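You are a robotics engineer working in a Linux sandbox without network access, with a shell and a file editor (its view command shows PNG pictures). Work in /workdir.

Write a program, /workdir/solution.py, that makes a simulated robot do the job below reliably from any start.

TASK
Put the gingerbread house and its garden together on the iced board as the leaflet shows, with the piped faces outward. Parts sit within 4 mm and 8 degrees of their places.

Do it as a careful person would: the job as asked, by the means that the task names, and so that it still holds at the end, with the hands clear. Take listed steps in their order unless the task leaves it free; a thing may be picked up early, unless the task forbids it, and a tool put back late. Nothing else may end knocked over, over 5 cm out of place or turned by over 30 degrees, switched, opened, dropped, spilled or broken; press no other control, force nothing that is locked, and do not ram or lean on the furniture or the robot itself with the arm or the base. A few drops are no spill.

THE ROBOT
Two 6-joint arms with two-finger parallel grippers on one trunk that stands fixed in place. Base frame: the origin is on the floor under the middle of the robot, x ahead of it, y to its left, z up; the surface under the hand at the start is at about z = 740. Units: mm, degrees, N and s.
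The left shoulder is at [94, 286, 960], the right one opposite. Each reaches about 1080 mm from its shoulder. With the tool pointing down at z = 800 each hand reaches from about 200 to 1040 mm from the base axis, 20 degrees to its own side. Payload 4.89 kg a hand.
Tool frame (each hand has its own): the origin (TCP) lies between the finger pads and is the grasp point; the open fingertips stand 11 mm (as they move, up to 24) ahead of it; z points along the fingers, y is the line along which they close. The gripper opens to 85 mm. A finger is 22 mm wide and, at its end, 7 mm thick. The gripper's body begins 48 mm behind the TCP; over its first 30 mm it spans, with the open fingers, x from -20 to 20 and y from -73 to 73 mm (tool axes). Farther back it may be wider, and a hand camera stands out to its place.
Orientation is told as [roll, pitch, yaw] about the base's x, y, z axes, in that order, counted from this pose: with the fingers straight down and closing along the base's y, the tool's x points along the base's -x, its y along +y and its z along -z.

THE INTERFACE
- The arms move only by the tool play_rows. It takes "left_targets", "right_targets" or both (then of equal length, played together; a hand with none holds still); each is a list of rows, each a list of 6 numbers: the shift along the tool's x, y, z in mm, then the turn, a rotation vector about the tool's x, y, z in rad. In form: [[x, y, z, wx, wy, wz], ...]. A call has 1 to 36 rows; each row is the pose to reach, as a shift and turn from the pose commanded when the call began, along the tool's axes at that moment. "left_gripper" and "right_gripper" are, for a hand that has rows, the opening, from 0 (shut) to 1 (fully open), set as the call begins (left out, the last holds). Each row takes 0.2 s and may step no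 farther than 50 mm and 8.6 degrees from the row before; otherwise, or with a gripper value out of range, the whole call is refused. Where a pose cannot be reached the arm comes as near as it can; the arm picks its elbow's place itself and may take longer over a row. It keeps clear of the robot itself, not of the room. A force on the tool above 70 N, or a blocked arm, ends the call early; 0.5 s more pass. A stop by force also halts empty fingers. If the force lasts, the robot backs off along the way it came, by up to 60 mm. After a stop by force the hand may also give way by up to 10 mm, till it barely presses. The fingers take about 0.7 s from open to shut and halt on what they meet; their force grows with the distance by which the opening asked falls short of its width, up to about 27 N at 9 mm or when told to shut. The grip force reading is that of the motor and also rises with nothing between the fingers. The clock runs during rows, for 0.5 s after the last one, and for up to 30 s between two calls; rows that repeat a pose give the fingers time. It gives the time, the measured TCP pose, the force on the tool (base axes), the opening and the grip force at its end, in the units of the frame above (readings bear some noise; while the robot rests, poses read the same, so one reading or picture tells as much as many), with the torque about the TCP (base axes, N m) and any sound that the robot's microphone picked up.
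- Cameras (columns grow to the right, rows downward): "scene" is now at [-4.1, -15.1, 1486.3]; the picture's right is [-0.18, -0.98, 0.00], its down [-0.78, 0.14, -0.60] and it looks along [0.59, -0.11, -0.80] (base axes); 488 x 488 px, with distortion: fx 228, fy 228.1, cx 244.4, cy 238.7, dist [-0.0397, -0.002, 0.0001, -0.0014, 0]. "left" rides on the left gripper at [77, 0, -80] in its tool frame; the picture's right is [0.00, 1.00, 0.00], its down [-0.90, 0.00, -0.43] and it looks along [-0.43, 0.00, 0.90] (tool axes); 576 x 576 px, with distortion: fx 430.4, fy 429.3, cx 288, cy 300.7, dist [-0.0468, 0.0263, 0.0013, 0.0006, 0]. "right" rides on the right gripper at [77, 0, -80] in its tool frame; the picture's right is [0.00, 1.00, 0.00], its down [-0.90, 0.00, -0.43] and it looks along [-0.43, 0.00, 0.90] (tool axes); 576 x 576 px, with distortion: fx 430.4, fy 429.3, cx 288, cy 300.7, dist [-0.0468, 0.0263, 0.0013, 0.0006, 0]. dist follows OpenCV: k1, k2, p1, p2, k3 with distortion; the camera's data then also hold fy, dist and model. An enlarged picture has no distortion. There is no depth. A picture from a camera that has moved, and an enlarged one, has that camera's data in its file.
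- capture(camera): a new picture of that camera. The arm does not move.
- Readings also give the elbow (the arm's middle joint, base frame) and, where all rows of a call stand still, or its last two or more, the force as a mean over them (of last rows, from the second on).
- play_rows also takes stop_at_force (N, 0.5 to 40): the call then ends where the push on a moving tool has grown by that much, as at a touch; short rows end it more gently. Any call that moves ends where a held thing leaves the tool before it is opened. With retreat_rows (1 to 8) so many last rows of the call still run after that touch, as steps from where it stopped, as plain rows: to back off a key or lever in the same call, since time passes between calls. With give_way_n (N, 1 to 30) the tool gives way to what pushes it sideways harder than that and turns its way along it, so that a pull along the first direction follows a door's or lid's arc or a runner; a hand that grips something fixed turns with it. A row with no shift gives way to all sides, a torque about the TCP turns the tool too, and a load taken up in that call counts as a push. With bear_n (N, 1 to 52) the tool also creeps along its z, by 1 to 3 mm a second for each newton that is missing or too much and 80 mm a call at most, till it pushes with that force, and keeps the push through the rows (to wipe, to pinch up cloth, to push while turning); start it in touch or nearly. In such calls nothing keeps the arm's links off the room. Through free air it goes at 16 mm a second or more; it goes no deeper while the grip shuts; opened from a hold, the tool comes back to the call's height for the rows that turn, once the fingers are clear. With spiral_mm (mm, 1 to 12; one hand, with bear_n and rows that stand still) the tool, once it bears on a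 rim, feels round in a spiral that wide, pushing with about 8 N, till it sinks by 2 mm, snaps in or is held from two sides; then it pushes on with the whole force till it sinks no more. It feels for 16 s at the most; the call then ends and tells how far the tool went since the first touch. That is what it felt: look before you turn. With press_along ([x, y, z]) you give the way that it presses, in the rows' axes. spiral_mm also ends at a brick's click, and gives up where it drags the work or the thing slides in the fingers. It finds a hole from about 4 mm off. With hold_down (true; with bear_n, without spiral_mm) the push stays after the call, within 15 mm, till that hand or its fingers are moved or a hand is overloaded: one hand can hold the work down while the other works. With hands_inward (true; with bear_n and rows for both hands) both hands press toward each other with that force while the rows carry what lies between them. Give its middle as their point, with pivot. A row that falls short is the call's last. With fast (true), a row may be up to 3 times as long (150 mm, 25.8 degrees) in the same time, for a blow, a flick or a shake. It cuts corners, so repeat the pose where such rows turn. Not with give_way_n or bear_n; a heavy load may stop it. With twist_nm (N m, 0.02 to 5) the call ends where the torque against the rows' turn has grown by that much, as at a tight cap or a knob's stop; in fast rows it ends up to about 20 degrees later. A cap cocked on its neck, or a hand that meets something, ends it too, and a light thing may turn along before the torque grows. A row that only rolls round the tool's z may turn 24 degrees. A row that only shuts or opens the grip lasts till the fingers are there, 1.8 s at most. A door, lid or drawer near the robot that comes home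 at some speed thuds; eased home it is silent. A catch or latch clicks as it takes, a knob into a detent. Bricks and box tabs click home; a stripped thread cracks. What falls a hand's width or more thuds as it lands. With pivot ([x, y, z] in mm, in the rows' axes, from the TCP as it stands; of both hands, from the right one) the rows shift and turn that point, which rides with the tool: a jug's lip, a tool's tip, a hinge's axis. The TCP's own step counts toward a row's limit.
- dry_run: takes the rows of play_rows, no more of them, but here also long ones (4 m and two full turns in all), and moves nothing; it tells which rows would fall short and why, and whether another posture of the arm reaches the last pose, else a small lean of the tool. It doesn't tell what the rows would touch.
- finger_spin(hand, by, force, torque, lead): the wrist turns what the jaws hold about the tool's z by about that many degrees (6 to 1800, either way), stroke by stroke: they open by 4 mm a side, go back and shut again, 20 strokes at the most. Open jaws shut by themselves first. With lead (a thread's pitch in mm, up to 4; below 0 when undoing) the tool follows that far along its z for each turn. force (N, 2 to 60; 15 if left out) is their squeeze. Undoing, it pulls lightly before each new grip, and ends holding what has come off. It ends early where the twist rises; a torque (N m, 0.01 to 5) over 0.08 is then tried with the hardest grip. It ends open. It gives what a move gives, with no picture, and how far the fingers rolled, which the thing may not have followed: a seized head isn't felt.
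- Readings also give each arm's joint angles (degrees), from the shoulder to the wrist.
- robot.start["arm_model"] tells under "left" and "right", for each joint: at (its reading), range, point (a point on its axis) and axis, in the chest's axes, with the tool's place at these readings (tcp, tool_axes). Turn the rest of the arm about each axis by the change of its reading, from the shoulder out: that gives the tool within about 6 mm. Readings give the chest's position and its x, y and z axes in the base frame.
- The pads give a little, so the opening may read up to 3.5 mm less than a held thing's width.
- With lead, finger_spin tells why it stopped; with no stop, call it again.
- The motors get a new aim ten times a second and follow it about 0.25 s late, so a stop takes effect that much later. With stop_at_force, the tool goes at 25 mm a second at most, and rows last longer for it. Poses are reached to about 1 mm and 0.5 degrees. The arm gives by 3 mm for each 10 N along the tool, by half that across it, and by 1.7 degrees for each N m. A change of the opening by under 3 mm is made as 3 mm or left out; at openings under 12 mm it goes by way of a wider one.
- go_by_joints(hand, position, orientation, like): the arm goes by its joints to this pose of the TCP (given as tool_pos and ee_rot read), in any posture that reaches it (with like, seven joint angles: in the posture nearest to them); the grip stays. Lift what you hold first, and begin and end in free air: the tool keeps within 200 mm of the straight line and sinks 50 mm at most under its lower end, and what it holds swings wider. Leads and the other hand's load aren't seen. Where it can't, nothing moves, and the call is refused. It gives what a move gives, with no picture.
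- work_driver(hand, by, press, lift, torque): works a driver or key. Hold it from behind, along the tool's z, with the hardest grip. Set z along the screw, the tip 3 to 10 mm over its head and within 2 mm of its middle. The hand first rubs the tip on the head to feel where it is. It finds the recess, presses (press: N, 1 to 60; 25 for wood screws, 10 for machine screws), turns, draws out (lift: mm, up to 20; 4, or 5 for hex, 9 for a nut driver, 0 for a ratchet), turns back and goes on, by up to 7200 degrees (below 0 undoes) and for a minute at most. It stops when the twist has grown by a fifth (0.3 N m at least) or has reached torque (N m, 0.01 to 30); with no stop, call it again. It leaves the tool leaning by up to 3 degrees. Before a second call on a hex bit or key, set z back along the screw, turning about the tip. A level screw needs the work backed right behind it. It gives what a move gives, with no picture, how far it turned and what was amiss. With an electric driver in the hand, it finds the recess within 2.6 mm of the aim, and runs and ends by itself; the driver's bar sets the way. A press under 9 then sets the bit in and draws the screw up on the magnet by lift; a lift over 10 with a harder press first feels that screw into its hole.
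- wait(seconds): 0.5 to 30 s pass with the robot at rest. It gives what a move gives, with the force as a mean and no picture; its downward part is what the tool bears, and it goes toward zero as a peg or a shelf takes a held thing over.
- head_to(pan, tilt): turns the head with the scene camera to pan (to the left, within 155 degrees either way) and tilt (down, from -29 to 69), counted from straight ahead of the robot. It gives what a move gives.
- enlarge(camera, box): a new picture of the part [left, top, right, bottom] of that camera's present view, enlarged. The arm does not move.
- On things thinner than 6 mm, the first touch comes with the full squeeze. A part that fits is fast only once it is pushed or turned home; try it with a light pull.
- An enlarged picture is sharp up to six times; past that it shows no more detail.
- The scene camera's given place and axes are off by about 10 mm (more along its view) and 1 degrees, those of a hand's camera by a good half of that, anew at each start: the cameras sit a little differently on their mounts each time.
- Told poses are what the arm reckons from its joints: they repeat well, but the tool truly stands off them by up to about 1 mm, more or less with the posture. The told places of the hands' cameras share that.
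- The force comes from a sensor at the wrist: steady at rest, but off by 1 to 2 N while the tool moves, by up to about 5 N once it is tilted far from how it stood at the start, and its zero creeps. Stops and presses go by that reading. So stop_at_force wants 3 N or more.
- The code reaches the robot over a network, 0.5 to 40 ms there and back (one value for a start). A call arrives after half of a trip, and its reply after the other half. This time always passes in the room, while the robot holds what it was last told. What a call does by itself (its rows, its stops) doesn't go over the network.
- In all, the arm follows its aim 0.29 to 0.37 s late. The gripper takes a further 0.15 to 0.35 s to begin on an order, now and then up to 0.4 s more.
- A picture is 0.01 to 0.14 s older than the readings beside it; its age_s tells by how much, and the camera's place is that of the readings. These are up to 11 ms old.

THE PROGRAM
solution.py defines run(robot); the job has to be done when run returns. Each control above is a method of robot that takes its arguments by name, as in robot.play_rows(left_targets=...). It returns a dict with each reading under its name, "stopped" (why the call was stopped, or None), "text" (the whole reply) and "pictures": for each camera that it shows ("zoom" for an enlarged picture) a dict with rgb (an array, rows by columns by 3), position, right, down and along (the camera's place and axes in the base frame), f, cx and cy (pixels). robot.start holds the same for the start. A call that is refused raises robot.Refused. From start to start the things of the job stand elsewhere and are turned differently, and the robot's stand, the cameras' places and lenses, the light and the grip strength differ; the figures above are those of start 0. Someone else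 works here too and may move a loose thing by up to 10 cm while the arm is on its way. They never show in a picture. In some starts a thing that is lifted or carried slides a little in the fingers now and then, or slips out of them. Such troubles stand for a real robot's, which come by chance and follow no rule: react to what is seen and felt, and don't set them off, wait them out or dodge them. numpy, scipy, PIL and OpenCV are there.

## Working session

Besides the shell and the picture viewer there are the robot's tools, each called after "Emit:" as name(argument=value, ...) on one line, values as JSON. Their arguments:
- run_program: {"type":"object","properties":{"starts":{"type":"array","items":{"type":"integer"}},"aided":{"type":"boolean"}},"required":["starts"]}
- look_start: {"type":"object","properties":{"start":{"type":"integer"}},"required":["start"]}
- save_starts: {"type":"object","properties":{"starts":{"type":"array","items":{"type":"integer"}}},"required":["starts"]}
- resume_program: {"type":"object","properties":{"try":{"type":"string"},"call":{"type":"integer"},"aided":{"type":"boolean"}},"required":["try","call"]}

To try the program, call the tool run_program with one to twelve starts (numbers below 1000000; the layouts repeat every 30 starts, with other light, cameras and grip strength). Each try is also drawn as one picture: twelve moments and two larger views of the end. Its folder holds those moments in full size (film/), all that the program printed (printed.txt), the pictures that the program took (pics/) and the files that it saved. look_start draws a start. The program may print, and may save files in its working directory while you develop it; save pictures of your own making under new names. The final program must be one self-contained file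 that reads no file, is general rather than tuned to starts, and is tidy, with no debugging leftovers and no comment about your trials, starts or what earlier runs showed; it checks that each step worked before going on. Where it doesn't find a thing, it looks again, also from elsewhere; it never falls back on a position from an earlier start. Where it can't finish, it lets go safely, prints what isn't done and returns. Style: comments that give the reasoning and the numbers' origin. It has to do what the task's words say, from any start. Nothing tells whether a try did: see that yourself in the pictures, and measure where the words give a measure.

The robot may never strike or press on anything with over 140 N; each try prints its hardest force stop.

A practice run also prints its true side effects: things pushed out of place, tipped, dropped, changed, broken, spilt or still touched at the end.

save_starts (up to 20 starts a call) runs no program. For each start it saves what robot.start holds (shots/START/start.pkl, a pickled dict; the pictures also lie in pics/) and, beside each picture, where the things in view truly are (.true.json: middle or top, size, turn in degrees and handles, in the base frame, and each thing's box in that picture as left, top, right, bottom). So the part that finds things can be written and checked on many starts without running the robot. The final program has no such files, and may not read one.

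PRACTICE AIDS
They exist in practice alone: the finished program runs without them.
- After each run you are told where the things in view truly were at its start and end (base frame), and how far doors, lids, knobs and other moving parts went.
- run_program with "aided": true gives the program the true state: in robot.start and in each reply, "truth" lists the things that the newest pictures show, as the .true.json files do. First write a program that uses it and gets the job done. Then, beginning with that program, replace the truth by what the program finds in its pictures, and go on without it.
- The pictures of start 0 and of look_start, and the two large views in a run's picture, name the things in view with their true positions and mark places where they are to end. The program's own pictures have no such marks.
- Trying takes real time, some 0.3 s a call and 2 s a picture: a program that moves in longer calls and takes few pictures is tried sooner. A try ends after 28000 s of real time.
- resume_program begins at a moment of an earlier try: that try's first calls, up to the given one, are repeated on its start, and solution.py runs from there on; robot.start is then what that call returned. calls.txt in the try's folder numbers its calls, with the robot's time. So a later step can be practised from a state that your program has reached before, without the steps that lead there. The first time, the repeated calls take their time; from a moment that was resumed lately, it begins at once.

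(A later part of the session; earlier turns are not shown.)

```bash
cd /workdir
for s in 4 5 8; do echo "=== $s"; awk '/^plan.*fence/{f=1} f' runs/022_start$s/log.txt | cut -c1-200 | head -60; done
```

```text
=== 4
plan call 360 fence 
   cost 6.4 moves 1
take call 360 fence ('right', 'last', 'tilt 8/12')
   fit 57 [129, 130, 131] fence [ 0.   0.1 -0.3 -0.4 -0.1  0.5] 0.87; garden rack [ 0.3 -1.3 -1.   0.   0.  -0.2] 0.96;
   jaws 53 -> 54.3, 2.8 N
   width 54.3 force 3.6
put call 374 fence ('right', 'last', 'tilt 8/12')
   fit 58 [132, 133, 134] fence [-0.4  0.4  1.7  0.1  0.2  0.1] 0.79; board [ 0.  -0.8 -0.3  0.   0.  -0.1] 0.84;
   fit 59 [132, 133, 134] fence [-0.6  1.   1.1  4.2  0.2 -0.1] 0.64;
   fit 60 [135, 136, 137] fence [-0.6  0.3 -0.5  0.5  0.1  0.1] 0.64; board [ 0.1  0.1  0.2  0.   0.  -0. ] 0.78;
   fit 61 [135, 136, 137] fence [-1.3  2.2 -2.9  1.6  0.1  0. ] 0.86;
   fit 62 [138, 139, 140] fence [-0.3  1.7  3.1 -0.  -0.1  0.1] 0.64; board [-0.1 -0.1 -0.1  0.   0.   0. ] 0.74;
   fit 63 [138, 139, 140] fence [-0.4  3.6  4.2  5.2 -0.1  0.1] 0.54;
   fit 64 [141, 142, 143] fence [ 0.2  1.6  0.2  0.7  0.2 -0.1] 0.56; board [ 0.1  0.   0.1  0.   0.  -0. ] 0.76;
   fit 65 [141, 142, 143] fence [-0.2  0.8  1.7  4.6  0.1 -0. ] 0.78;
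   fit 66 [144, 145, 146] fence [ 0.1  1.5  2.4 -0.  -0.3  0.1] 0.60; board [-0.   0.3  0.1  0.   0.   0. ] 0.76;
   fit 67 [144, 145, 146] fence [-0.  18.5  2.4 25.5 -0.   0.1] 0.34;
   fit 68 [147, 148, 149] fence [ 0.1  0.7  0.   0.9  0.  -0.2] 0.72; board [ 0.1 -0.2  0.2  0.   0.   0. ] 0.79;
   fit 69 [147, 148, 149] fence [ 0.  12.4  6.2 28.1  0.  -0.1] 0.43;
   STOP call 413 stopped in row 8 (right hand): the force on the tool changed by as much as was asked; the commanded pose now lies on the row's lin [0.2, -0.5, -0.6] [0.4, -0.5, 0.5]
feel_in call 413 right
   STOP call 414 stopped in row 5 (right hand): the held thing left the tool; the commanded pose is now the measured one [-0.1, -0.4, -0.8] [-1.5, -0.1, 8.8]
    stopped in row 5 (right hand): the held thing left the tool; the commanded pose is now the measured one
MISHAP call 414 the fence has slipped out
search call 418 fence
   fit 70 [150, 151, 152] board [ 0.2  0.6  0.   0.   0.  -0. ] 0.82;
   fit 71 [150, 151, 152] house rack [ 0.2 -0.6  0.   0.   0.  -0.1] 0.97;
   fit 72 [150, 151, 152] garden rack [ 0.1 -1.4  0.   0.   0.   0.1] 0.96;
   fit 73 [150, 151, 152] leaflet [-1.1 -1.4  0.   0.   0.  -0.1] 0.76;
   fit 74 [150, 151, 152] fence [ 2.1  6.   0.1 -4.9 -1.4 -0.9] 0.36;
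   fit 75 [150, 151, 152] fence [  0.7   5.6  -1.1 -10.8   0.7  -3.9] 0.37;
   fit 76 [150, 151, 152] fence [-0.5 -1.1 -0.2  4.1  1.   0.1] 0.56;
   fit 77 [150, 151, 152] fence [-1.6 -0.3 -1.1  8.6  0.5  0.1] 0.54;
   fit 78 [150, 151, 152] board [0.  0.1 0.  0.  0.  0.1] 0.82;
   fit 79 [150, 151, 152] house rack [-0.  -0.2  0.   0.   0.   0. ] 0.95;
   fit 80 [150, 151, 152] garden rack [-0.1 -0.1  0.   0.   0.  -0. ] 0.94;
   fit 81 [150, 151, 152] leaflet [ 0.1 -0.4  0.   0.   0.   0.1] 0.78;
   fit 82 [150, 151, 152] fence [-1.1  6.6 -3.8 -3.2  4.7 -0.9] 0.36;
   fit 83 [150, 151, 152] fence [ 2.2  7.7 -2.7 -8.9  0.7 -3.5] 0.40;
   fit 84 [150, 151, 152] fence [-0.9 -1.3 -2.1  3.   0.7 -0.1] 0.42;
   fit 85 [150, 151, 152] fence [-1.8 -0.3 -4.   6.9  0.4  0.1] 0.48;
MISHAP call 445 the left hand has no clear way
real 959s
=== 5
plan call 354 fence 
   cost 5.0 moves 1
take call 354 fence ('left', 'last', 'tilt 12/12')
   fit 56 [126, 127, 128] fence [ 0.2  0.2 -0.3 -0.4  0.  -0.5] 0.88; garden rack [ 0.1 -1.  -0.2  0.   0.  -0.2] 0.99;
   STOP call 368 stopped in row 3 (left hand): the held thing left the tool; the commanded pose is now the measured one [-0.2, -0.2, 1.3] [-1.2, -0.1, -0.1]
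   jaws 53 -> 54.5, 0.0 N
   width 54.5 force 0.0
put call 369 fence ('left', 'last', 'tilt 12/12')
   fit 57 [129, 130, 131] fence [-0.5 -0.  -0.3 -0.   0.1 -0. ] 0.02; board [0.7 0.6 0.7 0.  0.  0. ] 0.74;
   fit 58 [129, 130, 131] fence [-0.  21.1 10.9  9.1  0.  -0. ] 0.13;
MISHAP call 375 the fence or its seat isn't where it should be
search call 376 fence
   fit 59 [132, 133, 134] board [ 0.3 -1.1  0.   0.   0.  -0.1] 0.86;
   fit 60 [132, 133, 134] house rack [0.5 1.1 0.  0.  0.  0.1] 0.98;
   fit 61 [132, 133, 134] garden rack [ 0.   0.8  0.   0.   0.  -0. ] 0.96;
   fit 62 [132, 133, 134] leaflet [-0.3 -0.5  0.   0.   0.   0.2] 0.84;
   mounts [-5.27  2.8   1.34 -0.02  0.32 -0.  ] [ 1.03 -2.8   2.23  0.21  0.16  0.25]
   board [ 684.8 -301.2  739.7] -90.7; house rack [ 692.4 -553.9  738.9] 84.1; garden rack [730.1 -13.6 738.9] 100.7; leaflet [ 411.3 -232.6  741.1] 95.4; red lollipop [678.7 163.8 749.6] 15.4; yellow
plan call 389 fence 
   cost 1.3 moves 1
put call 389 fence ('left', 'last', 'tilt 2/2')
   fit 63 [138, 139, 140] fence [ 0.4 -0.2  0.  -0.  -0.  -0. ] 0.04; board [0.2 1.6 0.7 0.  0.  0. ] 0.66;
   fit 64 [138, 139, 140] fence [-0.1 22.2  9.8  8.2  0.   0. ] 0.40;
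   fit 65 [141, 142, 143] fence [0. 0. 0. 0. 0. 0.] 0.00; board [-0.1  0.   0.2  0.   0.  -0.3] 0.70;
   fit 66 [141, 142, 143] fence [0. 0. 0. 0. 0. 0.] 0.00;
MISHAP call 402 the fence or its seat isn't where it should be
search call 404 fence
   fit 67 [144, 145, 146] board [-0.  -1.1  0.   0.   0.   0.3] 0.83;
   fit 68 [144, 145, 146] house rack [-0.1 -0.4  0.   0.   0.  -0. ] 0.98;
   fit 69 [144, 145, 146] garden rack [-0.  -0.4  0.   0.   0.   0. ] 0.97;
   fit 70 [144, 145, 146] leaflet [ 0.  -0.5  0.   0.   0.   0. ] 0.82;
   mounts [-5.27  2.8   1.34 -0.02  0.32 -0.  ] [ 1.03 -2.8   2.23  0.21  0.16  0.25]
   board [ 685.3 -301.2  739.3] -90.6; house rack [ 692.8 -554.   738.9] 84.1; garden rack [730.5 -13.6 738.9] 100.8; leaflet [ 411.8 -232.5  741.1] 95.4; red lollipop [678.7 163.8 749.6] 15.4; yellow
plan call 417 fence 
   cost 1.6 moves 1
put call 417 fence ('left', 'last', 'tilt 5/5')
   fit 71 [150, 151, 152] fence [ 0.3 -0.1 -0.  -0.  -0.  -0. ] 0.02; board [ 0.2  1.3  0.2  0.   0.  -0.1] 0.59;
   fit 72 [150, 151, 152] fence [-0.  12.8  9.2  5.1  0.  -0. ] 0.02;
MISHAP call 423 the fence or its seat isn't where it should be
search call 424 fence
   fit 73 [153, 154, 155] board [-0.1 -1.6  0.   0.   0.   0. ] 0.89;
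   fit 74 [153, 154, 155] house rack [-0.2  0.4  0.   0.   0.  -0. ] 0.98;
   fit 75 [153, 154, 155] garden rack [-0.1  0.3  0.   0.   0.   0. ] 0.96;
   fit 76 [153, 154, 155] leaflet [-0.2  0.3  0.   0.   0.  -0. ] 0.83;
   mounts [-5.27  2.8   1.34 -0.02  0.32 -0.  ] [ 1.03 -2.8   2.23  0.21  0.16  0.25]
   board [ 684.9 -301.3  739.3] -90.7; house rack [ 692.4 -554.2  738.9] 84.0; garden rack [730.3 -13.7 738.9] 100.8; leaflet [ 411.5 -232.7  741.1] 95.4; red lollipop [678.7 163.8 749.6] 15.4; yellow
plan call 437 fence 
   cost 7.6 moves 1
put call 437 fence ('left', 'last', 'tilt 5/5')
   fit 77 [159, 160, 161] fence [ 0.3 -0.1 -0.  -0.  -0.  -0. ] 0.02; board [-0.1  1.7  0.2  0.   0.  -0. ] 0.57;
   fit 78 [159, 160, 161] fence [-0.   9.3  2.5  2.8  0.  -0. ] 0.01;
MISHAP call 443 the fence or its seat isn't where it should be
search call 444 fence
   fit 79 [162, 163, 164] board [-0.  -1.6  0.   0.   0.   0.1] 0.88;
   fit 80 [162, 163, 164] house rack [ 0.3 -0.2  0.   0.   0.   0. ] 0.96;
   fit 81 [162, 163, 164] garden rack [ 0. -0.  0.  0.  0.  0.] 0.96;
   fit 82 [162, 163, 164] leaflet [-0.1  0.1  0.   0.   0.   0. ] 0.82;
   mounts [-5.27  2.8   1.34 -0.02  0.32 -0.  ] [ 1.03 -2.8   2.23  0.21  0.16  0.25]
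   board [ 685.  -301.1  739.3] -90.7; house rack [ 692.6 -553.9  738.9] 84.1; garden rack [730.3 -13.7 738.9] 100.8; leaflet [ 411.4 -232.8  741.1] 95.4; red lollipop [678.7 163.8 749.6] 15.4; yellow
plan call 457 fence 
=== 8
plan call 351 fence 
   cost 6.5 moves 1
take call 351 fence ('right', 'last', 'tilt 6/10')
   fit 55 [129, 130, 131] fence [-0.   0.1 -0.2 -0.6  0.   0.5] 0.88; garden rack [-0.7 -0.3 -0.1  0.   0.  -0. ] 0.98;
   jaws 53 -> 54.8, 3.7 N
   width 54.8 force 3.2
put call 366 fence ('right', 'last', 'tilt 6/10')
   fit 56 [132, 133, 134] fence [ 0.8  1.   0.1  0.1 -0.  -0.2] 0.69; board [ 0.4 -0.4  0.8  0.   0.  -0. ] 0.93;
   fit 57 [132, 133, 134] fence [ 0.3  3.4 -2.9  2.   0.  -0.1] 0.90;
   fit 58 [135, 136, 137] fence [ 0.  -0.1  0.1 -0.1  0.1 -0. ] 0.77; board [ 0.2 -0.1  0.6  0.   0.  -0. ] 0.93;
   fit 59 [135, 136, 137] fence [ 0.1 -0.5  0.5 -2.4  0.  -0. ] 0.93;
   STOP call 381 stopped in row 7 (right hand): the force on the tool changed by as much as was asked; the commanded pose now lies on the row's lin [0.7, -1.8, 0.7] [0.4, -0.2, -0.7]
   fit 60 [138, 139, 140] fence [-0.1  0.4  0.9  0.   0.2 -0.2] 0.73; board [-0.   0.1  0.8  0.   0.  -0. ] 0.93;
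   fit 61 [138, 139, 140] fence [-0.1 -0.5  1.8 -4.   0.2 -0.1] 0.96;
   fit 62 [141, 142, 143] fence [ 0.   0.5  0.8  0.1 -0.   0.1] 0.95; board [-0.1 -0.3  0.5  0.   0.   0. ] 0.91;
   STOP call 392 stopped in row 7 (right hand): the force on the tool changed by as much as was asked; the commanded pose now lies on the row's lin [1.1, -1.8, 1.0] [0.1, -0.3, -1.3]
feel_in call 392 right
   STOP call 393 stopped in row 5 (right hand): it sank and bears again, or is held from two sides; the commanded pose is now the measured one [0.7, -1.7, 0.9] [0.9, -0.7, 1.1]
    stopped in row 5 (right hand): it sank and bears again, or is held from two sides; the commanded pose is now the measured one
   fit 63 [144, 145, 146] fence [ 0.1  0.7  1.2  0.  -0.1  0. ] 0.19; board [-0.2  0.2  0.3  0.   0.   0. ] 0.86;
   fit 64 [144, 145, 146] fence [ 0.   1.2 -6.3  0.4 -0.  -0. ] 0.13;
MISHAP call 396 the fence or its seat isn't where it should be
search call 398 fence
   fit 65 [147, 148, 149] board [ 0.4  0.2  0.   0.   0.  -0.2] 0.84;
   fit 66 [147, 148, 149] house rack [-0.2 -0.7  0.   0.   0.   0.1] 0.98;
   fit 67 [147, 148, 149] garden rack [ 0.9 -0.7  0.   0.   0.   0. ] 0.92;
   fit 68 [147, 148, 149] leaflet [ 0.1 -1.1  0.   0.   0.   0.1] 0.81;
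   mounts [-0.64  2.97 -8.12 -0.72  0.02 -0.13] [ 4.27 -1.97  5.72 -0.07  0.26 -0.25]
   board [ 765.7 -196.2  739.7] 84.8; house rack [ 768.1 -517.6  739. ] 110.9; garden rack [778.9  70.9 739.3] 88.4; leaflet [ 499.8 -260.5  741.2] 87.0; red lollipop [ 910.9 -128.   750.6] -4.3; yell
plan call 412 fence 
   cost 6.7 moves 1
put call 412 fence ('right', 'last', 'tilt 10/10')
   fit 69 [153, 154, 155] fence [ 0.1 -0.4 -0.1 -0.   0.   0.1] 0.04; board [-0.2  0.1  0.5  0.   0.   0.2] 0.86;
   fit 70 [153, 154, 155] fence [ 0.7 -1.5 14.7 -7.5 -0.2  0.3] 0.86;
MISHAP call 418 the fence has slid in the fingers
plan call 420 fence 
   cost inf moves 0
MISHAP call 420 the fence can't be brought to its place
   STOP call 424 stopped in row 14 (right hand): the force on the tool changed by as much as was asked; the commanded pose now lies on the row's li [1.3, -2.5, 1.1] [0.4, -0.4, -0.5]
real 936s
```

```bash
cd /workdir; echo == 28; grep -v "^   fit" runs/022_start28/log.txt | cut -c1-220 | grep -v "^plan\|cost\|jaws 0\|width" | head -90
```

```text
== 28
survey call 0
   mounts [-2.3   1.48  4.28 -0.34  0.14 -0.6 ] [ 2.73  2.65  5.42 -0.07 -0.    0.43]
   board [ 826.2 -269.   739.8] 85.7; house rack [ 819.6 -558.   739.3] 106.3; garden rack [786.   52.5 739.6] 88.0; leaflet [ 506.  -277.4  741.6] 90.9; red lollipop [1003.6 -239.7  750.3] 36.7; yellow lollipop [863.8 1
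   survey took 145s
   plan took 12s
take call 49 red lollipop ('right', 'spare', 'tilt 26/29')
   jaws 20 -> 21.6, 4.4 N
put call 65 red lollipop ('right', 'spare', 'tilt 26/29')
MISHAP call 119 the red lollipop doesn't go into its seat
put call 121 red lollipop ('right', 'spare', 'tilt 109/39')
   STOP call 126 stopped in row 6 (right hand): the held thing left the tool; the commanded pose is now the measured one [0.6, -1.6, 0.6] [-2.8, 2.0, 2.1]
MISHAP call 126 the arm stopped: stopped in row 6 (right hand): the held thing left the tool; the commanded pose is now the measured one
search call 130 red lollipop
   mounts [-2.3   1.48  4.28 -0.34  0.14 -0.6 ] [ 2.73  2.65  5.42 -0.07 -0.    0.43]
   board [ 824.8 -269.   739.7] 85.7; house rack [ 819.4 -558.1  739.3] 106.4; garden rack [786.1  52.6 739.6] 88.0; leaflet [ 506.8 -277.3  741.6] 91.0; red lollipop [ 630.8 -614.5  770.8] 170.8; yellow lollipop [863.8 
take call 143 right wall ('right', 'last', 'tilt 0/0')
put call 156 right wall ('right', 'last', 'tilt 0/0')
check call 173 right wall ('right', 'last', 'tilt 0/0')
   => off [-0.3 -0.7 -1.   0.3 -0.3 -0.3] 0.36
take call 176 left wall ('right', 'last', 'tilt 15/15')
put call 188 left wall ('right', 'last', 'tilt 15/15')
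check call 204 left wall ('right', 'last', 'tilt 15/15')
   => off [-0.3 -0.1 -0.1 -1.  -0.2 -0.5] 0.17
take call 207 door gable ('right', 'last', 'tilt 0/0')
put call 217 door gable ('right', 'last', 'tilt 0/0')
check call 235 door gable ('right', 'last', 'tilt 0/0')
   => off [ 0.3 -0.4  0.2 -0.8 -0.  -0.2] 0.17
take call 238 window gable ('right', 'last', 'tilt 0/0')
put call 250 window gable ('right', 'last', 'tilt 0/0')
check call 269 window gable ('right', 'last', 'tilt 0/0')
   => off [-0.1  0.3  0.1  0.6 -0.1 -0.8] 0.13
take call 272 right roof ('right', 'last', 'tilt 0/45')
put call 285 right roof ('right', 'last', 'tilt 0/45')
check call 303 right roof ('right', 'last', 'tilt 0/45')
   => off [ 0.7  0.5  0.5  0.4 -0.2  0.2] 0.18
take call 306 left roof ('right', 'last', 'tilt 0/25')
put call 319 left roof ('right', 'last', 'tilt 0/25')
check call 338 left roof ('right', 'last', 'tilt 0/25')
   => off [-2.5  1.   0.7  0.2 -0.1  0.1] 0.70
take call 341 candy stick ('right', 'last', 'tilt 21/15')
put call 354 candy stick ('right', 'last', 'tilt 21/15')
check call 372 candy stick ('right', 'last', 'tilt 21/15')
   => off [ 1.1  0.1  0.8 -0.  -0.1  0.1] 0.33
take call 375 tall tree ('right', 'last', 'tilt 15/15')
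put call 388 tall tree ('right', 'last', 'tilt 15/15')
check call 405 tall tree ('right', 'last', 'tilt 15/15')
   => off [ 0.6 -0.8 -0.1  0.1 -0.3 -0.3] 0.25
take call 408 short tree ('right', 'last', 'tilt 15/15')
put call 421 short tree ('right', 'last', 'tilt 15/15')
MISHAP call 432 the short tree or its seat isn't where it should be
search call 434 short tree
   mounts [-2.3   1.48  4.28 -0.34  0.14 -0.6 ] [ 2.73  2.65  5.42 -0.07 -0.    0.43]
   board [ 826.1 -268.7  739.5] 85.5; house rack [ 819.8 -558.4  739.2] 106.1; garden rack [786.1  52.7 739. ] 88.0; leaflet [ 506.9 -277.4  741.6] 91.0; red lollipop [ 630.8 -614.5  770.8] 170.8; yellow lollipop [863.8 
put call 448 short tree ('right', 'last', 'tilt 14/14')
MISHAP call 461 the short tree or its seat isn't where it should be
search call 463 short tree
   mounts [-2.3   1.48  4.28 -0.34  0.14 -0.6 ] [ 2.73  2.65  5.42 -0.07 -0.    0.43]
   board [ 826.1 -268.8  739.6] 85.5; house rack [ 819.6 -558.6  739.2] 105.8; garden rack [786.1  52.5 739. ] 88.0; leaflet [ 506.9 -277.5  741.6] 91.0; red lollipop [ 630.8 -614.5  770.8] 170.8; yellow lollipop [863.8 
put call 477 short tree ('right', 'spare', 'tilt 14/14')
check call 493 short tree ('right', 'spare', 'tilt 14/14')
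take call 496 short tree ('right', 'last', 'tilt 14/15')
put call 509 short tree ('right', 'last', 'tilt 14/15')
check call 526 short tree ('right', 'last', 'tilt 14/15')
   => off [ 0.5 -0.4 -0.3  0.2 -0.3  0.5] 0.17
take call 529 fence ('right', 'last', 'tilt 30/30')
put call 542 fence ('right', 'last', 'tilt 30/30')
   STOP call 543 stopped in row 10 (right hand): the held thing left the tool; the commanded pose is now the measured one [-0.2, -1.1, -0.7] [0.3, 2.3, 1.7]
MISHAP call 543 the arm stopped: stopped in row 10 (right hand): the held thing left the tool; the commanded pose is now the measured one
search call 546 fence
   mounts [-2.3   1.48  4.28 -0.34  0.14 -0.6 ] [ 2.73  2.65  5.42 -0.07 -0.    0.43]
   board [ 825.9 -268.8  739.8] 85.5; house rack [ 819.7 -558.7  739.4] 106.1; garden rack [786.2  52.3 739.2] 88.0; leaflet [ 506.8 -277.5  741.6] 91.0; red lollipop [ 630.8 -614.5  770.8] 170.8; yellow lollipop [863.8 
take call 559 fence ('right', 'last', 'tilt 31/30')
MISHAP call 565 the fence isn't where it was
search call 565 fence
   mounts [-2.3   1.48  4.28 -0.34  0.14 -0.6 ] [ 2.73  2.65  5.42 -0.07 -0.    0.43]
   board [ 826.  -268.7  739.8] 85.5; house rack [ 819.6 -558.5  739.4] 106.1; garden rack [786.4  52.6 738.9] 88.0; leaflet [ 507.  -277.3  741.6] 91.0; red lollipop [ 630.8 -614.5  770.8] 170.8; yellow lollipop [863.8 
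   plan took 13s
take call 579 fence ('right', 'spare', 'tilt 10/0')
MISHAP call 585 the fence isn't where it was
search call 585 fence
   mounts [-2.3   1.48  4.28 -0.34  0.14 -0.6 ] [ 2.73  2.65  5.42 -0.07 -0.    0.43]
   board [ 826.  -268.9  739.8] 85.5; house rack [ 819.7 -558.5  739.4] 106.0; garden rack [786.3  52.6 739.1] 88.0; leaflet [ 506.8 -277.5  741.6] 91.0; red lollipop [ 630.8 -614.5  770.8] 170.8; yellow lollipop [863.8 
   plan took 16s
take call 599 fence ('right', 'spare', 'tilt 11/0')
MISHAP call 605 the fence isn't where it was
search call 605 fence
   mounts [-2.3   1.48  4.28 -0.34  0.14 -0.6 ] [ 2.73  2.65  5.42 -0.07 -0.    0.43]
   board [ 825.9 -268.8  739.8] 85.5; house rack [ 819.6 -558.3  739.4] 106.0; garden rack [786.1  52.4 739.2] 88.0; leaflet [ 506.8 -277.6  741.6] 91.0; red lollipop [ 630.8 -614.5  770.8] 170.8; yellow lollipop [863.8 
   plan took 14s
take call 619 fence ('right', 'spare', 'tilt 1/10')
```

```bash
cd /workdir; for s in 1 19; do echo "=== $s"; awk '/^take.*red/{f=1} f' runs/022_start$s/log.txt | cut -c1-150 | awk '/^take/{k=($4=="red")} k' | head -75; done
```

```text
=== 1
take call 530 red lollipop ('right', 'last', 'tilt 29/42')
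   fit 91 [201, 202, 203] garden rack [0.2 0.8 0.  0.  0.  0. ] 1.00;
   fit 92 [201, 202, 203] red lollipop [-0.2  0.5 -0.1 -0.1  0.2  0. ] 0.93;
   STOP call 541 stopped in row 3 (right hand): the held thing left the tool; the commanded pose is now the measured one [1.7, -0.6, -0.7] [1.5, -0.3,
   jaws 20 -> 21.2, 0.8 N
   fit 93 [204, 205, 206]
   fit 94 [204, 205, 206] red lollipop [-0.2  0.2 -0.2 -0.6 -2.1  0. ] 0.95;
   width 21.2 force 4.4
put call 545 red lollipop ('right', 'last', 'tilt 29/42')
   fit 95 [207, 208, 209] board [-1.1  1.2  0.2  0.   0.  -0.1] 0.74;
   fit 96 [207, 208, 209] red lollipop [ 0.4 -0.2  0.1 -1.8 -2.5 -0. ] 0.81;
   fit 97 [210, 211, 212] board [-0.2  0.3  0.4  0.   0.   0.1] 0.66;
   fit 98 [210, 211, 212] red lollipop [-0.1 -0.  -0.  -1.5  0.2  0. ] 0.81;
   fit 99 [213, 214, 215] board [-0.4 -0.1  0.4  0.   0.   0. ] 0.64;
   fit 100 [213, 214, 215] red lollipop [-0.  0.  0. -0. -0. -0.] 0.67;
   fit 101 [213, 214, 215]
   fit 102 [213, 214, 215] red lollipop [ 0.  -0.   0.   0.6 -0.4  0. ] 0.56;
check call 566 red lollipop ('right', 'last', 'tilt 29/42')
   fit 103 [216, 217, 218] board [0.1 0.4 0.2 0.  0.  0. ] 0.63;
   fit 104 [216, 217, 218] red lollipop [ 0.1  0.  -0.   0.   0.  -0. ] 0.77;
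   fit 105 [221, 220, 219] board [ 1.2 -0.8  0.1  0.   0.  -0.1] 0.66;
   fit 106 [221, 220, 219] red lollipop [ 0.1 -0.   0.1  0.3  0.6 -0. ] 0.77;
   => off [ -4.4   0.6  -0.7   1.4  10.5 149.8] 1.41
plan call 576 red lollipop 
   cost 1.5 moves 1
take call 576 red lollipop ('right', 'last', 'tilt 13/12')
   fit 107 [222, 223, 224] board [-0.2 -0.8  0.2  0.   0.   0.1] 0.70;
   fit 108 [222, 223, 224] red lollipop [-0.   0.  -0.  -0.9 -0.9 -0. ] 0.77;
   jaws 20 -> 21.5, 3.8 N
   fit 109 [225, 226, 227]
   fit 110 [225, 226, 227] red lollipop [-0.  -0.   0.1 -2.2 -1.2 -0. ] 0.76;
   fit 111 [225, 226, 227]
   fit 112 [225, 226, 227] red lollipop [-0.  -0.1  0.  -1.3 -0.3 -0. ] 0.74;
   width 21.5 force 4.3
put call 592 red lollipop ('right', 'last', 'tilt 13/12')
   fit 113 [228, 229, 230] board [ 0.3 -0.5  0.9  0.   0.   0. ] 0.75;
   fit 114 [228, 229, 230] red lollipop [ 0.  -0.2 -0.   0.2 -0.8  0. ] 0.53;
   fit 115 [228, 229, 230]
   fit 116 [228, 229, 230] red lollipop [ 0.2  0.2 -0.   0.8  0.6 -0. ] 0.59;
   fit 117 [231, 232, 233] board [0.2 0.  0.7 0.  0.  0. ] 0.76;
   fit 118 [231, 232, 233] red lollipop [0.  0.1 0.  0.7 0.2 0. ] 0.50;
   fit 119 [231, 232, 233]
   fit 120 [231, 232, 233] red lollipop [-0.1  0.1 -0.  -0.4 -0.2 -0. ] 0.61;
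   STOP call 607 stopped in row 5 (right hand): the force on the tool changed by as much as was asked; the commanded pose now lies on the row's lin [1
   fit 121 [234, 235, 236] board [-0.1 -0.   1.   0.   0.  -0. ] 0.79;
   fit 122 [234, 235, 236] red lollipop [-0.5 -0.1  0.5  0.   0.6  0. ] 0.48;
   fit 123 [234, 235, 236]
   fit 124 [234, 235, 236] red lollipop [-0.  -0.2 -0.1 -0.6  1.9 -0. ] 0.59;
   fit 125 [237, 238, 239] board [-0.1  0.   1.   0.   0.  -0. ] 0.81;
   fit 126 [237, 238, 239] red lollipop [-0.  -0.3  0.1 -0.9  0.4 -0. ] 0.53;
   fit 127 [237, 238, 239]
   fit 128 [237, 238, 239] red lollipop [ 0.1 -0.1 -0.1 -1.1  0.8 -0. ] 0.62;
MISHAP call 614 the red lollipop has slid in the fingers
plan call 616 red lollipop 
   cost 0.1 moves 1
put call 616 red lollipop ('right', 'last', 'tilt 20/20')
   fit 129 [240, 241, 242] board [-0.5  1.8  0.9  0.   0.  -0.2] 0.74;
   fit 130 [240, 241, 242] red lollipop [-0.1 -0.   0.2  0.8 -0.1  0. ] 0.91;
MISHAP call 621 the red lollipop has slid in the fingers
plan call 623 red lollipop 
   cost 2.1 moves 1
put call 623 red lollipop ('right', 'last', 'tilt 26/26')
   fit 131 [243, 244, 245] board [-0.  -0.5  1.2  0.   0.  -0. ] 0.74;
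   fit 132 [243, 244, 245] red lollipop [0.1 0.3 0.1 0.6 0.4 0. ] 0.91;
   fit 133 [246, 247, 248] board [-0.1  0.3  1.   0.   0.   0.1] 0.72;
   fit 134 [246, 247, 248] red lollipop [ 0.  -0.  -0.1 -0.1  3.1 -0. ] 0.89;
MISHAP call 634 the red lollipop has slid in the fingers
plan call 636 red lollipop 
   cost 3.1 moves 1
put call 636 red lollipop ('right', 'last', 'tilt 14/14')
   fit 135 [249, 250, 251] board [-0.   0.2  0.9  0.   0.   0.1] 0.62;
   fit 136 [249, 250, 251] red lollipop [ 0.2  0.1 -0.1 -0.2 -2.9  0. ] 0.85;
   fit 137 [252, 253, 254] board [-0.1  0.1  0.9  0.   0.  -0. ] 0.66;
   fit 138 [252, 253, 254] red lollipop [-0.  -0.1  0.2 -0.   0.2 -0. ] 0.77;
   fit 139 [252, 253, 254]
=== 19
take call 437 red lollipop ('right', 'spare', 'tilt 29/30')
   fit 68 [156, 157, 158] board [ 0.4  0.2 -0.1  0.   0.  -0.3] 0.90;
   fit 69 [156, 157, 158] red lollipop [ 0.2 -0.1  0.2 -1.5 -4.  -0. ] 0.87;
   jaws 20 -> 22.1, 4.4 N
   fit 70 [159, 160, 161]
   fit 71 [159, 160, 161] red lollipop [-0.2 -0.1 -0.1 -2.7 -0.1  0. ] 0.86;
   width 22.1 force 4.2
put call 455 red lollipop ('right', 'spare', 'tilt 29/30')
   fit 72 [162, 163, 164]
   fit 73 [162, 163, 164] red lollipop [-0.1  0.1 -0.1  1.  -0.1 -0. ] 0.77;
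   fit 74 [162, 163, 164]
   fit 75 [162, 163, 164] red lollipop [-0.4  0.1 -0.   0.  -1.2  0. ] 0.87;
MISHAP call 461 the red lollipop has slid in the fingers
plan call 463 red lollipop 
   cost inf moves 0
MISHAP call 463 the red lollipop can't be brought to its place
MISHAP call 464 the right hand has no clear way
real 964s
```

```bash
cd /workdir; sed -n '/^take call 49/,/^search call 130/p' runs/022_start28/log.txt | cut -c1-150; sed -n '/^take call 408/,/^search call 434/p;/^put call 448/,/^search call 463/p;/^take call 529/,/^take call 559/p' runs/022_start28/log.txt | cut -c1-150; grep -B6 "MISHAP.*roof" runs/022_start1/log.txt | cut -c1-150;  grep -B6 "MISHAP" runs/022_start7/log.txt | cut -c1-250
```

```text
take call 49 red lollipop ('right', 'spare', 'tilt 26/29')
   fit 6 [18, 19, 20] board [-0.  -0.1  0.1  0.   0.   0.1] 0.75;
   fit 7 [18, 19, 20] red lollipop [-0.3  0.   0.3 -1.6  3.2 -0. ] 0.90;
   jaws 20 -> 21.6, 4.4 N
   fit 8 [21, 22, 23]
   fit 9 [21, 22, 23] red lollipop [-0.4 -0.1  0.8 -0.9  2.1  0. ] 0.88;
   width 21.6 force 3.4
put call 65 red lollipop ('right', 'spare', 'tilt 26/29')
   fit 10 [24, 25, 26]
   fit 11 [24, 25, 26] red lollipop [-0.3 -0.5  0.2 -0.5  0.9 -0. ] 0.75;
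   fit 12 [24, 25, 26]
   fit 13 [24, 25, 26] red lollipop [ 0.  -0.2  0.1  0.9  0.1  0. ] 0.40;
   fit 14 [27, 28, 29]
   fit 15 [27, 28, 29] red lollipop [-0.2 -0.4  0.2 -0.7  0.   0. ] 0.81;
   fit 16 [30, 31, 32]
   fit 17 [30, 31, 32] red lollipop [ 0.3  0.1 -0.6 -0.2 -0.5 -0. ] 0.57;
   fit 18 [30, 31, 32]
   fit 19 [30, 31, 32] red lollipop [ 0.  -0.1 -0.7  0.9 -1.   0. ] 0.53;
   fit 20 [33, 34, 35]
   fit 21 [33, 34, 35] red lollipop [-0.  -0.3 -0.  -0.   0.2 -0. ] 0.51;
   fit 22 [33, 34, 35]
   fit 23 [33, 34, 35] red lollipop [-0.  -0.6 -0.2  0.4 -0.2 -0. ] 0.50;
   fit 24 [36, 37, 38]
   fit 25 [36, 37, 38] red lollipop [-0.1 -0.4  0.8 -1.3  1.5  0. ] 0.59;
   fit 26 [36, 37, 38]
   fit 27 [36, 37, 38] red lollipop [-0.  -0.5  0.8 -0.8  1.1  0. ] 0.60;
   fit 28 [39, 40, 41]
   fit 29 [39, 40, 41] red lollipop [ 0.1  0.1 -0.  -0.1  0.3  0. ] 0.47;
   fit 30 [39, 40, 41]
   fit 31 [39, 40, 41] red lollipop [ 0.   0.   0.   0.3 -0.3 -0. ] 0.40;
   fit 32 [42, 43, 44]
   fit 33 [42, 43, 44] red lollipop [ 0.2  0.3 -0.2 -0.5  0.1 -0. ] 0.47;
   fit 34 [42, 43, 44]
   fit 35 [42, 43, 44] red lollipop [ 0.2  0.3 -0.3 -1.3  0.8 -0. ] 0.53;
   fit 36 [45, 46, 47]
   fit 37 [45, 46, 47] red lollipop [-0.   0.   0.  -0.5  0.1 -0. ] 0.49;
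   fit 38 [45, 46, 47]
   fit 39 [45, 46, 47] red lollipop [-0.1 -0.2  0.1 -0.6 -0.7 -0. ] 0.56;
   fit 40 [48, 49, 50]
   fit 41 [48, 49, 50] red lollipop [ 0.1 -0.2  0.1  0.3  0.6  0. ] 0.51;
   fit 42 [48, 49, 50]
   fit 43 [48, 49, 50] red lollipop [ 0.1  0.4  0.1 -1.1  0.4 -0. ] 0.64;
MISHAP call 119 the red lollipop doesn't go into its seat
plan call 121 red lollipop  
   cost 15.6 moves 2
put call 121 red lollipop ('right', 'spare', 'tilt 109/39')
   fit 44 [51, 52, 53]
   fit 45 [51, 52, 53] red lollipop [-0.  -0.   0.1 -0.4  0.3  0. ] 0.40;
   fit 46 [51, 52, 53]
   fit 47 [51, 52, 53] red lollipop [-0.1 -0.2  0.4  1.1  1.  -0. ] 0.73;
   STOP call 126 stopped in row 6 (right hand): the held thing left the tool; the commanded pose is now the measured one [0.6, -1.6, 0.6] [-2.8, 2.0, 
MISHAP call 126 the arm stopped: stopped in row 6 (right hand): the held thing left the tool; the commanded pose is now the measured one
search call 130 red lollipop
take call 496 short tree ('right', 'last', 'tilt 14/15')
   fit 115 [192, 193, 194] short tree [-0.  -0.2 -0.  -0.2  0.  -0.1] 0.80; house rack [ 0.7  0.  -0.2  0.   0.   0.1] 0.89;
   jaws 0 -> 6.5, 29.9 N
   width 6.5 force 30.7
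put call 509 short tree ('right', 'last', 'tilt 14/15')
   fit 116 [195, 196, 197] short tree [-0.5  0.2  0.2 -0.3 -0.   0.1] 0.80; board [ 0.1 -0.1  0.5  0.   0.   0.1] 0.75;
   fit 117 [195, 196, 197] short tree [-0.3  0.3 -0.9 -0.1 -0.4 -0. ] 0.79;
   fit 118 [198, 199, 200] short tree [ 0.  -0.1  0.2 -0.4 -0.1  0.2] 0.77; board [ 0.3  0.1  0.6  0.   0.  -0. ] 0.71;
   fit 119 [198, 199, 200] short tree [ 0.2  0.1 -0.3 -0.1 -0.4  0. ] 0.72;
check call 526 short tree ('right', 'last', 'tilt 14/15')
   fit 120 [201, 202, 203] short tree [ 0.6  0.1 -0.4  0.3 -0.1  0.7] 0.91; board [ 0.  -0.3  0.2  0.   0.   0. ] 0.75;
   => off [ 0.5 -0.4 -0.3  0.2 -0.3  0.5] 0.17
plan call 529 fence 
   cost 9.0 moves 1
take call 529 fence ('right', 'last', 'tilt 30/30')
   fit 121 [204, 205, 206] fence [-0.   0.4 -0.1 -0.1  0.  -0. ] 0.85; garden rack [ 0.1 -0.6 -0.4  0.   0.   0.1] 0.98;
   jaws 0 -> 5.5, 28.8 N
   width 5.5 force 29.4
put call 542 fence ('right', 'last', 'tilt 30/30')
   STOP call 543 stopped in row 10 (right hand): the held thing left the tool; the commanded pose is now the measured one [-0.2, -1.1, -0.7] [0.3, 2.3
MISHAP call 543 the arm stopped: stopped in row 10 (right hand): the held thing left the tool; the commanded pose is now the measured one
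search call 546 fence
   fit 122 [207, 208, 209] board [-0.4  0.5  0.   0.   0.  -0. ] 0.79;
   fit 123 [207, 208, 209] house rack [-0.6 -0.1  0.   0.   0.  -0.5] 0.98;
   fit 124 [207, 208, 209] garden rack [-0.3  0.5  0.   0.   0.  -0.1] 0.94;
   fit 125 [207, 208, 209] leaflet [ 0.1  0.1  0.   0.   0.  -0. ] 0.74;
   fit 126 [207, 208, 209] fence [-4.8 -1.   1.2  0.5  0.7  0.6] 0.09;
   fit 127 [207, 208, 209] fence [ 3.1 -0.1 -2.  -8.5 -0.3  0.1] 0.66;
   fit 128 [207, 208, 209] fence [ 3.3  0.6 -0.8 -4.5 -0.5  0.2] 0.59;
   fit 129 [207, 208, 209] fence [ 0.3 -0.5 -1.9 -9.2 -0.3  0.6] 0.68;
   mounts [-2.3   1.48  4.28 -0.34  0.14 -0.6 ] [ 2.73  2.65  5.42 -0.07 -0.    0.43]
   board [ 825.9 -268.8  739.8] 85.5; house rack [ 819.7 -558.7  739.4] 106.1; garden rack [786.2  52.3 739.2] 88.0; leaflet [ 506.8 -277.5  741.6] 91
plan call 559 fence 
   cost 14.1 moves 1
take call 559 fence ('right', 'last', 'tilt 31/30')
   fit 130 [213, 214, 215] fence [ 3.1 -0.3  0.   1.2  0.  -0.5] 0.23; garden rack [-0.4 -0.4 -0.6  0.   0.   0.1] 0.97;
MISHAP call 565 the fence isn't where it was
search call 565 fence
   fit 131 [216, 217, 218] board [ 0.1 -0.   0.   0.   0.  -0. ] 0.78;
   fit 132 [216, 217, 218] house rack [0.2 0.  0.  0.  0.  0. ] 0.99;
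   fit 133 [216, 217, 218] garden rack [ 0.6  0.3  0.   0.   0.  -0.1] 0.94;
   fit 134 [216, 217, 218] leaflet [ 0.1 -0.1  0.   0.   0.   0. ] 0.76;
   fit 135 [216, 217, 218] fence [ 1.3 -0.5 -1.9 -2.6 -0.2  0.7] 0.73;
   fit 136 [216, 217, 218] fence [ 1.2 -0.1 -2.  -9.  -0.1  0.8] 0.69;
   fit 137 [216, 217, 218] fence [-0.9  0.3 -2.1 -8.5 -0.5  0.2] 0.58;
   fit 138 [216, 217, 218] fence [ 3.8 -0.1 -1.4 -9.1 -0.1  0. ] 0.65;
   mounts [-2.3   1.48  4.28 -0.34  0.14 -0.6 ] [ 2.73  2.65  5.42 -0.07 -0.    0.43]
   board [ 826.  -268.7  739.8] 85.5; house rack [ 819.6 -558.5  739.4] 106.1; garden rack [786.4  52.6 738.9] 88.0; leaflet [ 507.  -277.3  741.6] 91
plan call 579 fence 
   cost 18.6 moves 2
   plan took 13s
take call 579 fence ('right', 'spare', 'tilt 10/0')
   fit 139 [222, 223, 224] fence [ 2.2  0.  -0.   0.2  0.  -0.6] 0.16; garden rack [-0.3 -0.1 -0.5  0.   0.   0. ] 0.99;
MISHAP call 585 the fence isn't where it was
search call 585 fence
   fit 140 [225, 226, 227] board [-0.2 -0.1  0.   0.   0.   0. ] 0.76;
   fit 141 [225, 226, 227] house rack [-0.  -0.1  0.   0.   0.  -0.1] 0.95;
   fit 142 [225, 226, 227] garden rack [ 0.3  0.2  0.   0.   0.  -0.1] 0.94;
   fit 143 [225, 226, 227] leaflet [-0.1  0.1  0.   0.   0.  -0. ] 0.75;
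   fit 144 [225, 226, 227] fence [ 0.5 -0.7 -2.3 -0.7 -0.2  0.4] 0.77;
   fit 145 [225, 226, 227] fence [-0.5 -0.3 -2.1 -9.2 -0.2  0.5] 0.68;
   fit 146 [225, 226, 227] fence [-1.3  0.3 -1.9 -8.4 -0.1 -0.3] 0.56;
   fit 147 [225, 226, 227] fence [ 2.8  0.1 -1.6 -8.7 -0.2  0.3] 0.64;
   mounts [-2.3   1.48  4.28 -0.34  0.14 -0.6 ] [ 2.73  2.65  5.42 -0.07 -0.    0.43]
   board [ 826.  -268.9  739.8] 85.5; house rack [ 819.7 -558.5  739.4] 106.0; garden rack [786.3  52.6 739.1] 88.0; leaflet [ 506.8 -277.5  741.6] 91
plan call 599 fence 
   cost 19.5 moves 2
   plan took 16s
take call 599 fence ('right', 'spare', 'tilt 11/0')
   fit 148 [231, 232, 233] fence [ 2.4  0.4 -0.   0.9  0.  -0.4] 0.26; garden rack [-0.5 -0.4 -0.4  0.   0.   0. ] 0.96;
MISHAP call 605 the fence isn't where it was
search call 605 fence
   fit 149 [234, 235, 236] board [ 0.   0.1  0.   0.   0.  -0. ] 0.79;
   fit 150 [234, 235, 236] house rack [ 0.2  0.   0.   0.   0.  -0. ] 0.94;
   fit 151 [234, 235, 236] garden rack [ 0.4  0.5  0.   0.   0.  -0.1] 0.94;
   fit 152 [234, 235, 236] leaflet [-0.1  0.   0.   0.   0.   0. ] 0.74;
   fit 153 [234, 235, 236] fence [ 0.3 -0.3 -2.9  0.2 -0.5  0.4] 0.77;
   fit 154 [234, 235, 236] fence [-0.6 -0.2 -2.  -9.1  0.1  0.8] 0.69;
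   fit 155 [234, 235, 236] fence [-1.   0.1 -2.3 -8.5 -0.4 -0. ] 0.60;
   fit 156 [234, 235, 236] fence [ 3.6 -0.2 -1.6 -8.9 -0.4  0.1] 0.66;
   mounts [-2.3   1.48  4.28 -0.34  0.14 -0.6 ] [ 2.73  2.65  5.42 -0.07 -0.    0.43]
   board [ 825.9 -268.8  739.8] 85.5; house rack [ 819.6 -558.3  739.4] 106.0; garden rack [786.1  52.4 739.2] 88.0; leaflet [ 506.8 -277.6  741.6] 91
plan call 619 fence 
   cost 23.5 moves 2
   plan took 14s
take call 619 fence ('right', 'spare', 'tilt 1/10')
   fit 157 [240, 241, 242] fence [ 1.4  0.6 -0.1 -3.7  0.  -0. ] 0.16; garden rack [-0.2 -0.3 -0.3  0.   0.   0. ] 0.98;
MISHAP call 625 the fence isn't where it was
search call 625 fence
   fit 158 [243, 244, 245] board [-0.   0.1  0.   0.   0.   0. ] 0.73;
   fit 159 [243, 244, 245] house rack [0.  0.1 0.  0.  0.  0.1] 0.93;
   fit 160 [243, 244, 245] garden rack [ 0.3  0.3  0.   0.   0.  -0. ] 0.93;
   fit 161 [243, 244, 245] leaflet [ 0.2  0.1  0.   0.   0.  -0. ] 0.74;
   fit 162 [243, 244, 245] fence [ 2.3 -1.1 -3.4  3.5 -0.4 -0.1] 0.84;
   fit 163 [243, 244, 245] fence [ 0.5 -0.6 -2.  -9.6 -0.4  0.6] 0.67;
   fit 164 [243, 244, 245] fence [-1.7  0.3 -2.5 -8.1 -0.3  0.2] 0.57;
   fit 165 [243, 244, 245] fence [ 2.2 -0.3 -2.3 -8.8 -0.4  0.3] 0.63;
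   mounts [-2.3   1.48  4.28 -0.34  0.14 -0.6 ] [ 2.73  2.65  5.42 -0.07 -0.    0.43]
   board [ 825.8 -268.8  739.8] 85.5; house rack [ 819.5 -558.4  739.4] 106.0; garden rack [786.1  52.5 739.3] 88.0; leaflet [ 506.7 -277.4  741.6] 90
plan call 639 fence 
   cost inf moves 0
MISHAP call 639 the fence can't be brought to its place
real 1441s
take call 408 short tree ('right', 'last', 'tilt 15/15')
   fit 96 [156, 157, 158] short tree [ 0.4 -0.1 -0.1 -0.1 -0.1  0.2] 0.89; garden rack [-1.5  0.1 -0.6  0.   0.  -0. ] 0.92;
   jaws 0 -> 6.5, 30.7 N
   width 6.5 force 30.6
put call 421 short tree ('right', 'last', 'tilt 15/15')
   fit 97 [159, 160, 161] short tree [-0.5 -0.7 -0.  -0.3  0.   0.4] 0.77; board [-0.9  0.4  0.   0.   0.  -0.1] 0.50;
   fit 98 [159, 160, 161] short tree [-0.6 -0.4 -0.  -0.2 -0.   0.1] 0.76;
   fit 99 [162, 163, 164] short tree [-0.1 -0.3 -0.1 -0.2 -0.1  0.4] 0.85; board [-0.1 -0.2 -0.   0.   0.   0. ] 0.39;
MISHAP call 432 the short tree or its seat isn't where it should be
search call 434 short tree
put call 448 short tree ('right', 'last', 'tilt 14/14')
   fit 104 [171, 172, 173] short tree [ 0.1 -0.1 -0.  -0.2 -0.1  0.4] 0.80; board [-1.2 -0.3  0.   0.   0.   0.1] 0.54;
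   fit 105 [171, 172, 173] short tree [-0.1 -0.1 -0.3 -0.1 -0.3  0.4] 0.82;
   fit 106 [174, 175, 176] short tree [-0.1 -0.2 -0.1 -0.1 -0.   0.4] 0.80; board [ 0.1 -0.1 -0.   0.   0.   0.1] 0.38;
MISHAP call 461 the short tree or its seat isn't where it should be
search call 463 short tree
take call 529 fence ('right', 'last', 'tilt 30/30')
   fit 121 [204, 205, 206] fence [-0.   0.4 -0.1 -0.1  0.  -0. ] 0.85; garden rack [ 0.1 -0.6 -0.4  0.   0.   0.1] 0.98;
   jaws 0 -> 5.5, 28.8 N
   width 5.5 force 29.4
put call 542 fence ('right', 'last', 'tilt 30/30')
   STOP call 543 stopped in row 10 (right hand): the held thing left the tool; the commanded pose is now the measured one [-0.2, -1.1, -0.7] [0.3, 2.3
MISHAP call 543 the arm stopped: stopped in row 10 (right hand): the held thing left the tool; the commanded pose is now the measured one
search call 546 fence
   fit 122 [207, 208, 209] board [-0.4  0.5  0.   0.   0.  -0. ] 0.79;
   fit 123 [207, 208, 209] house rack [-0.6 -0.1  0.   0.   0.  -0.5] 0.98;
   fit 124 [207, 208, 209] garden rack [-0.3  0.5  0.   0.   0.  -0.1] 0.94;
   fit 125 [207, 208, 209] leaflet [ 0.1  0.1  0.   0.   0.  -0. ] 0.74;
   fit 126 [207, 208, 209] fence [-4.8 -1.   1.2  0.5  0.7  0.6] 0.09;
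   fit 127 [207, 208, 209] fence [ 3.1 -0.1 -2.  -8.5 -0.3  0.1] 0.66;
   fit 128 [207, 208, 209] fence [ 3.3  0.6 -0.8 -4.5 -0.5  0.2] 0.59;
   fit 129 [207, 208, 209] fence [ 0.3 -0.5 -1.9 -9.2 -0.3  0.6] 0.68;
   mounts [-2.3   1.48  4.28 -0.34  0.14 -0.6 ] [ 2.73  2.65  5.42 -0.07 -0.    0.43]
   board [ 825.9 -268.8  739.8] 85.5; house rack [ 819.7 -558.7  739.4] 106.1; garden rack [786.2  52.3 739.2] 88.0; leaflet [ 506.8 -277.5  741.6] 91
plan call 559 fence 
   cost 14.1 moves 1
take call 559 fence ('right', 'last', 'tilt 31/30')
   fit 39 [93, 94, 95] left roof [ 0.5 -0.  -0.1  0.  -0.2  0.3] 0.97; board [ 0.1 -0.1 -0.3  0.   0.  -0.4] 0.57;
   jaws 0 -> 6.0, 29.0 N
   width 5.5 force 30.0
put call 264 left roof ('right', 'last', 'tilt 52/46')
   fit 40 [96, 97, 98] left roof [-0.  -0.6 -0.1 -0.8 -0.4  0.1] 0.78; board [ 1.5 -0.1 -0.   0.   0.   0.4] 0.31;
   fit 41 [96, 97, 98] left roof [ 0.1 -0.1 -4.1 -0.7 -1.7  0.4] 0.87;
MISHAP call 268 the left roof or its seat isn't where it should be
plan call 424 red lollipop 
   cost 17.1 moves 1
take call 424 red lollipop ('left', 'last', 'tilt 38/58')
   fit 69 [153, 154, 155] garden rack [ 0.9  0.  -0.   0.   0.   0. ] 0.86;
   fit 70 [153, 154, 155] red lollipop [-0.1  0.  -0.1 -1.4 -0.6 -0. ] 0.90;
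   STOP call 431 stopped in row 10 (left hand): the force on the tool changed by as much as was asked; the commanded pose now lies on the row's lin [0.6, 0.2, 0.9] [-0.4, 0.1, 0.0]
MISHAP call 432 the fingers met something on their way to the red lollipop
```

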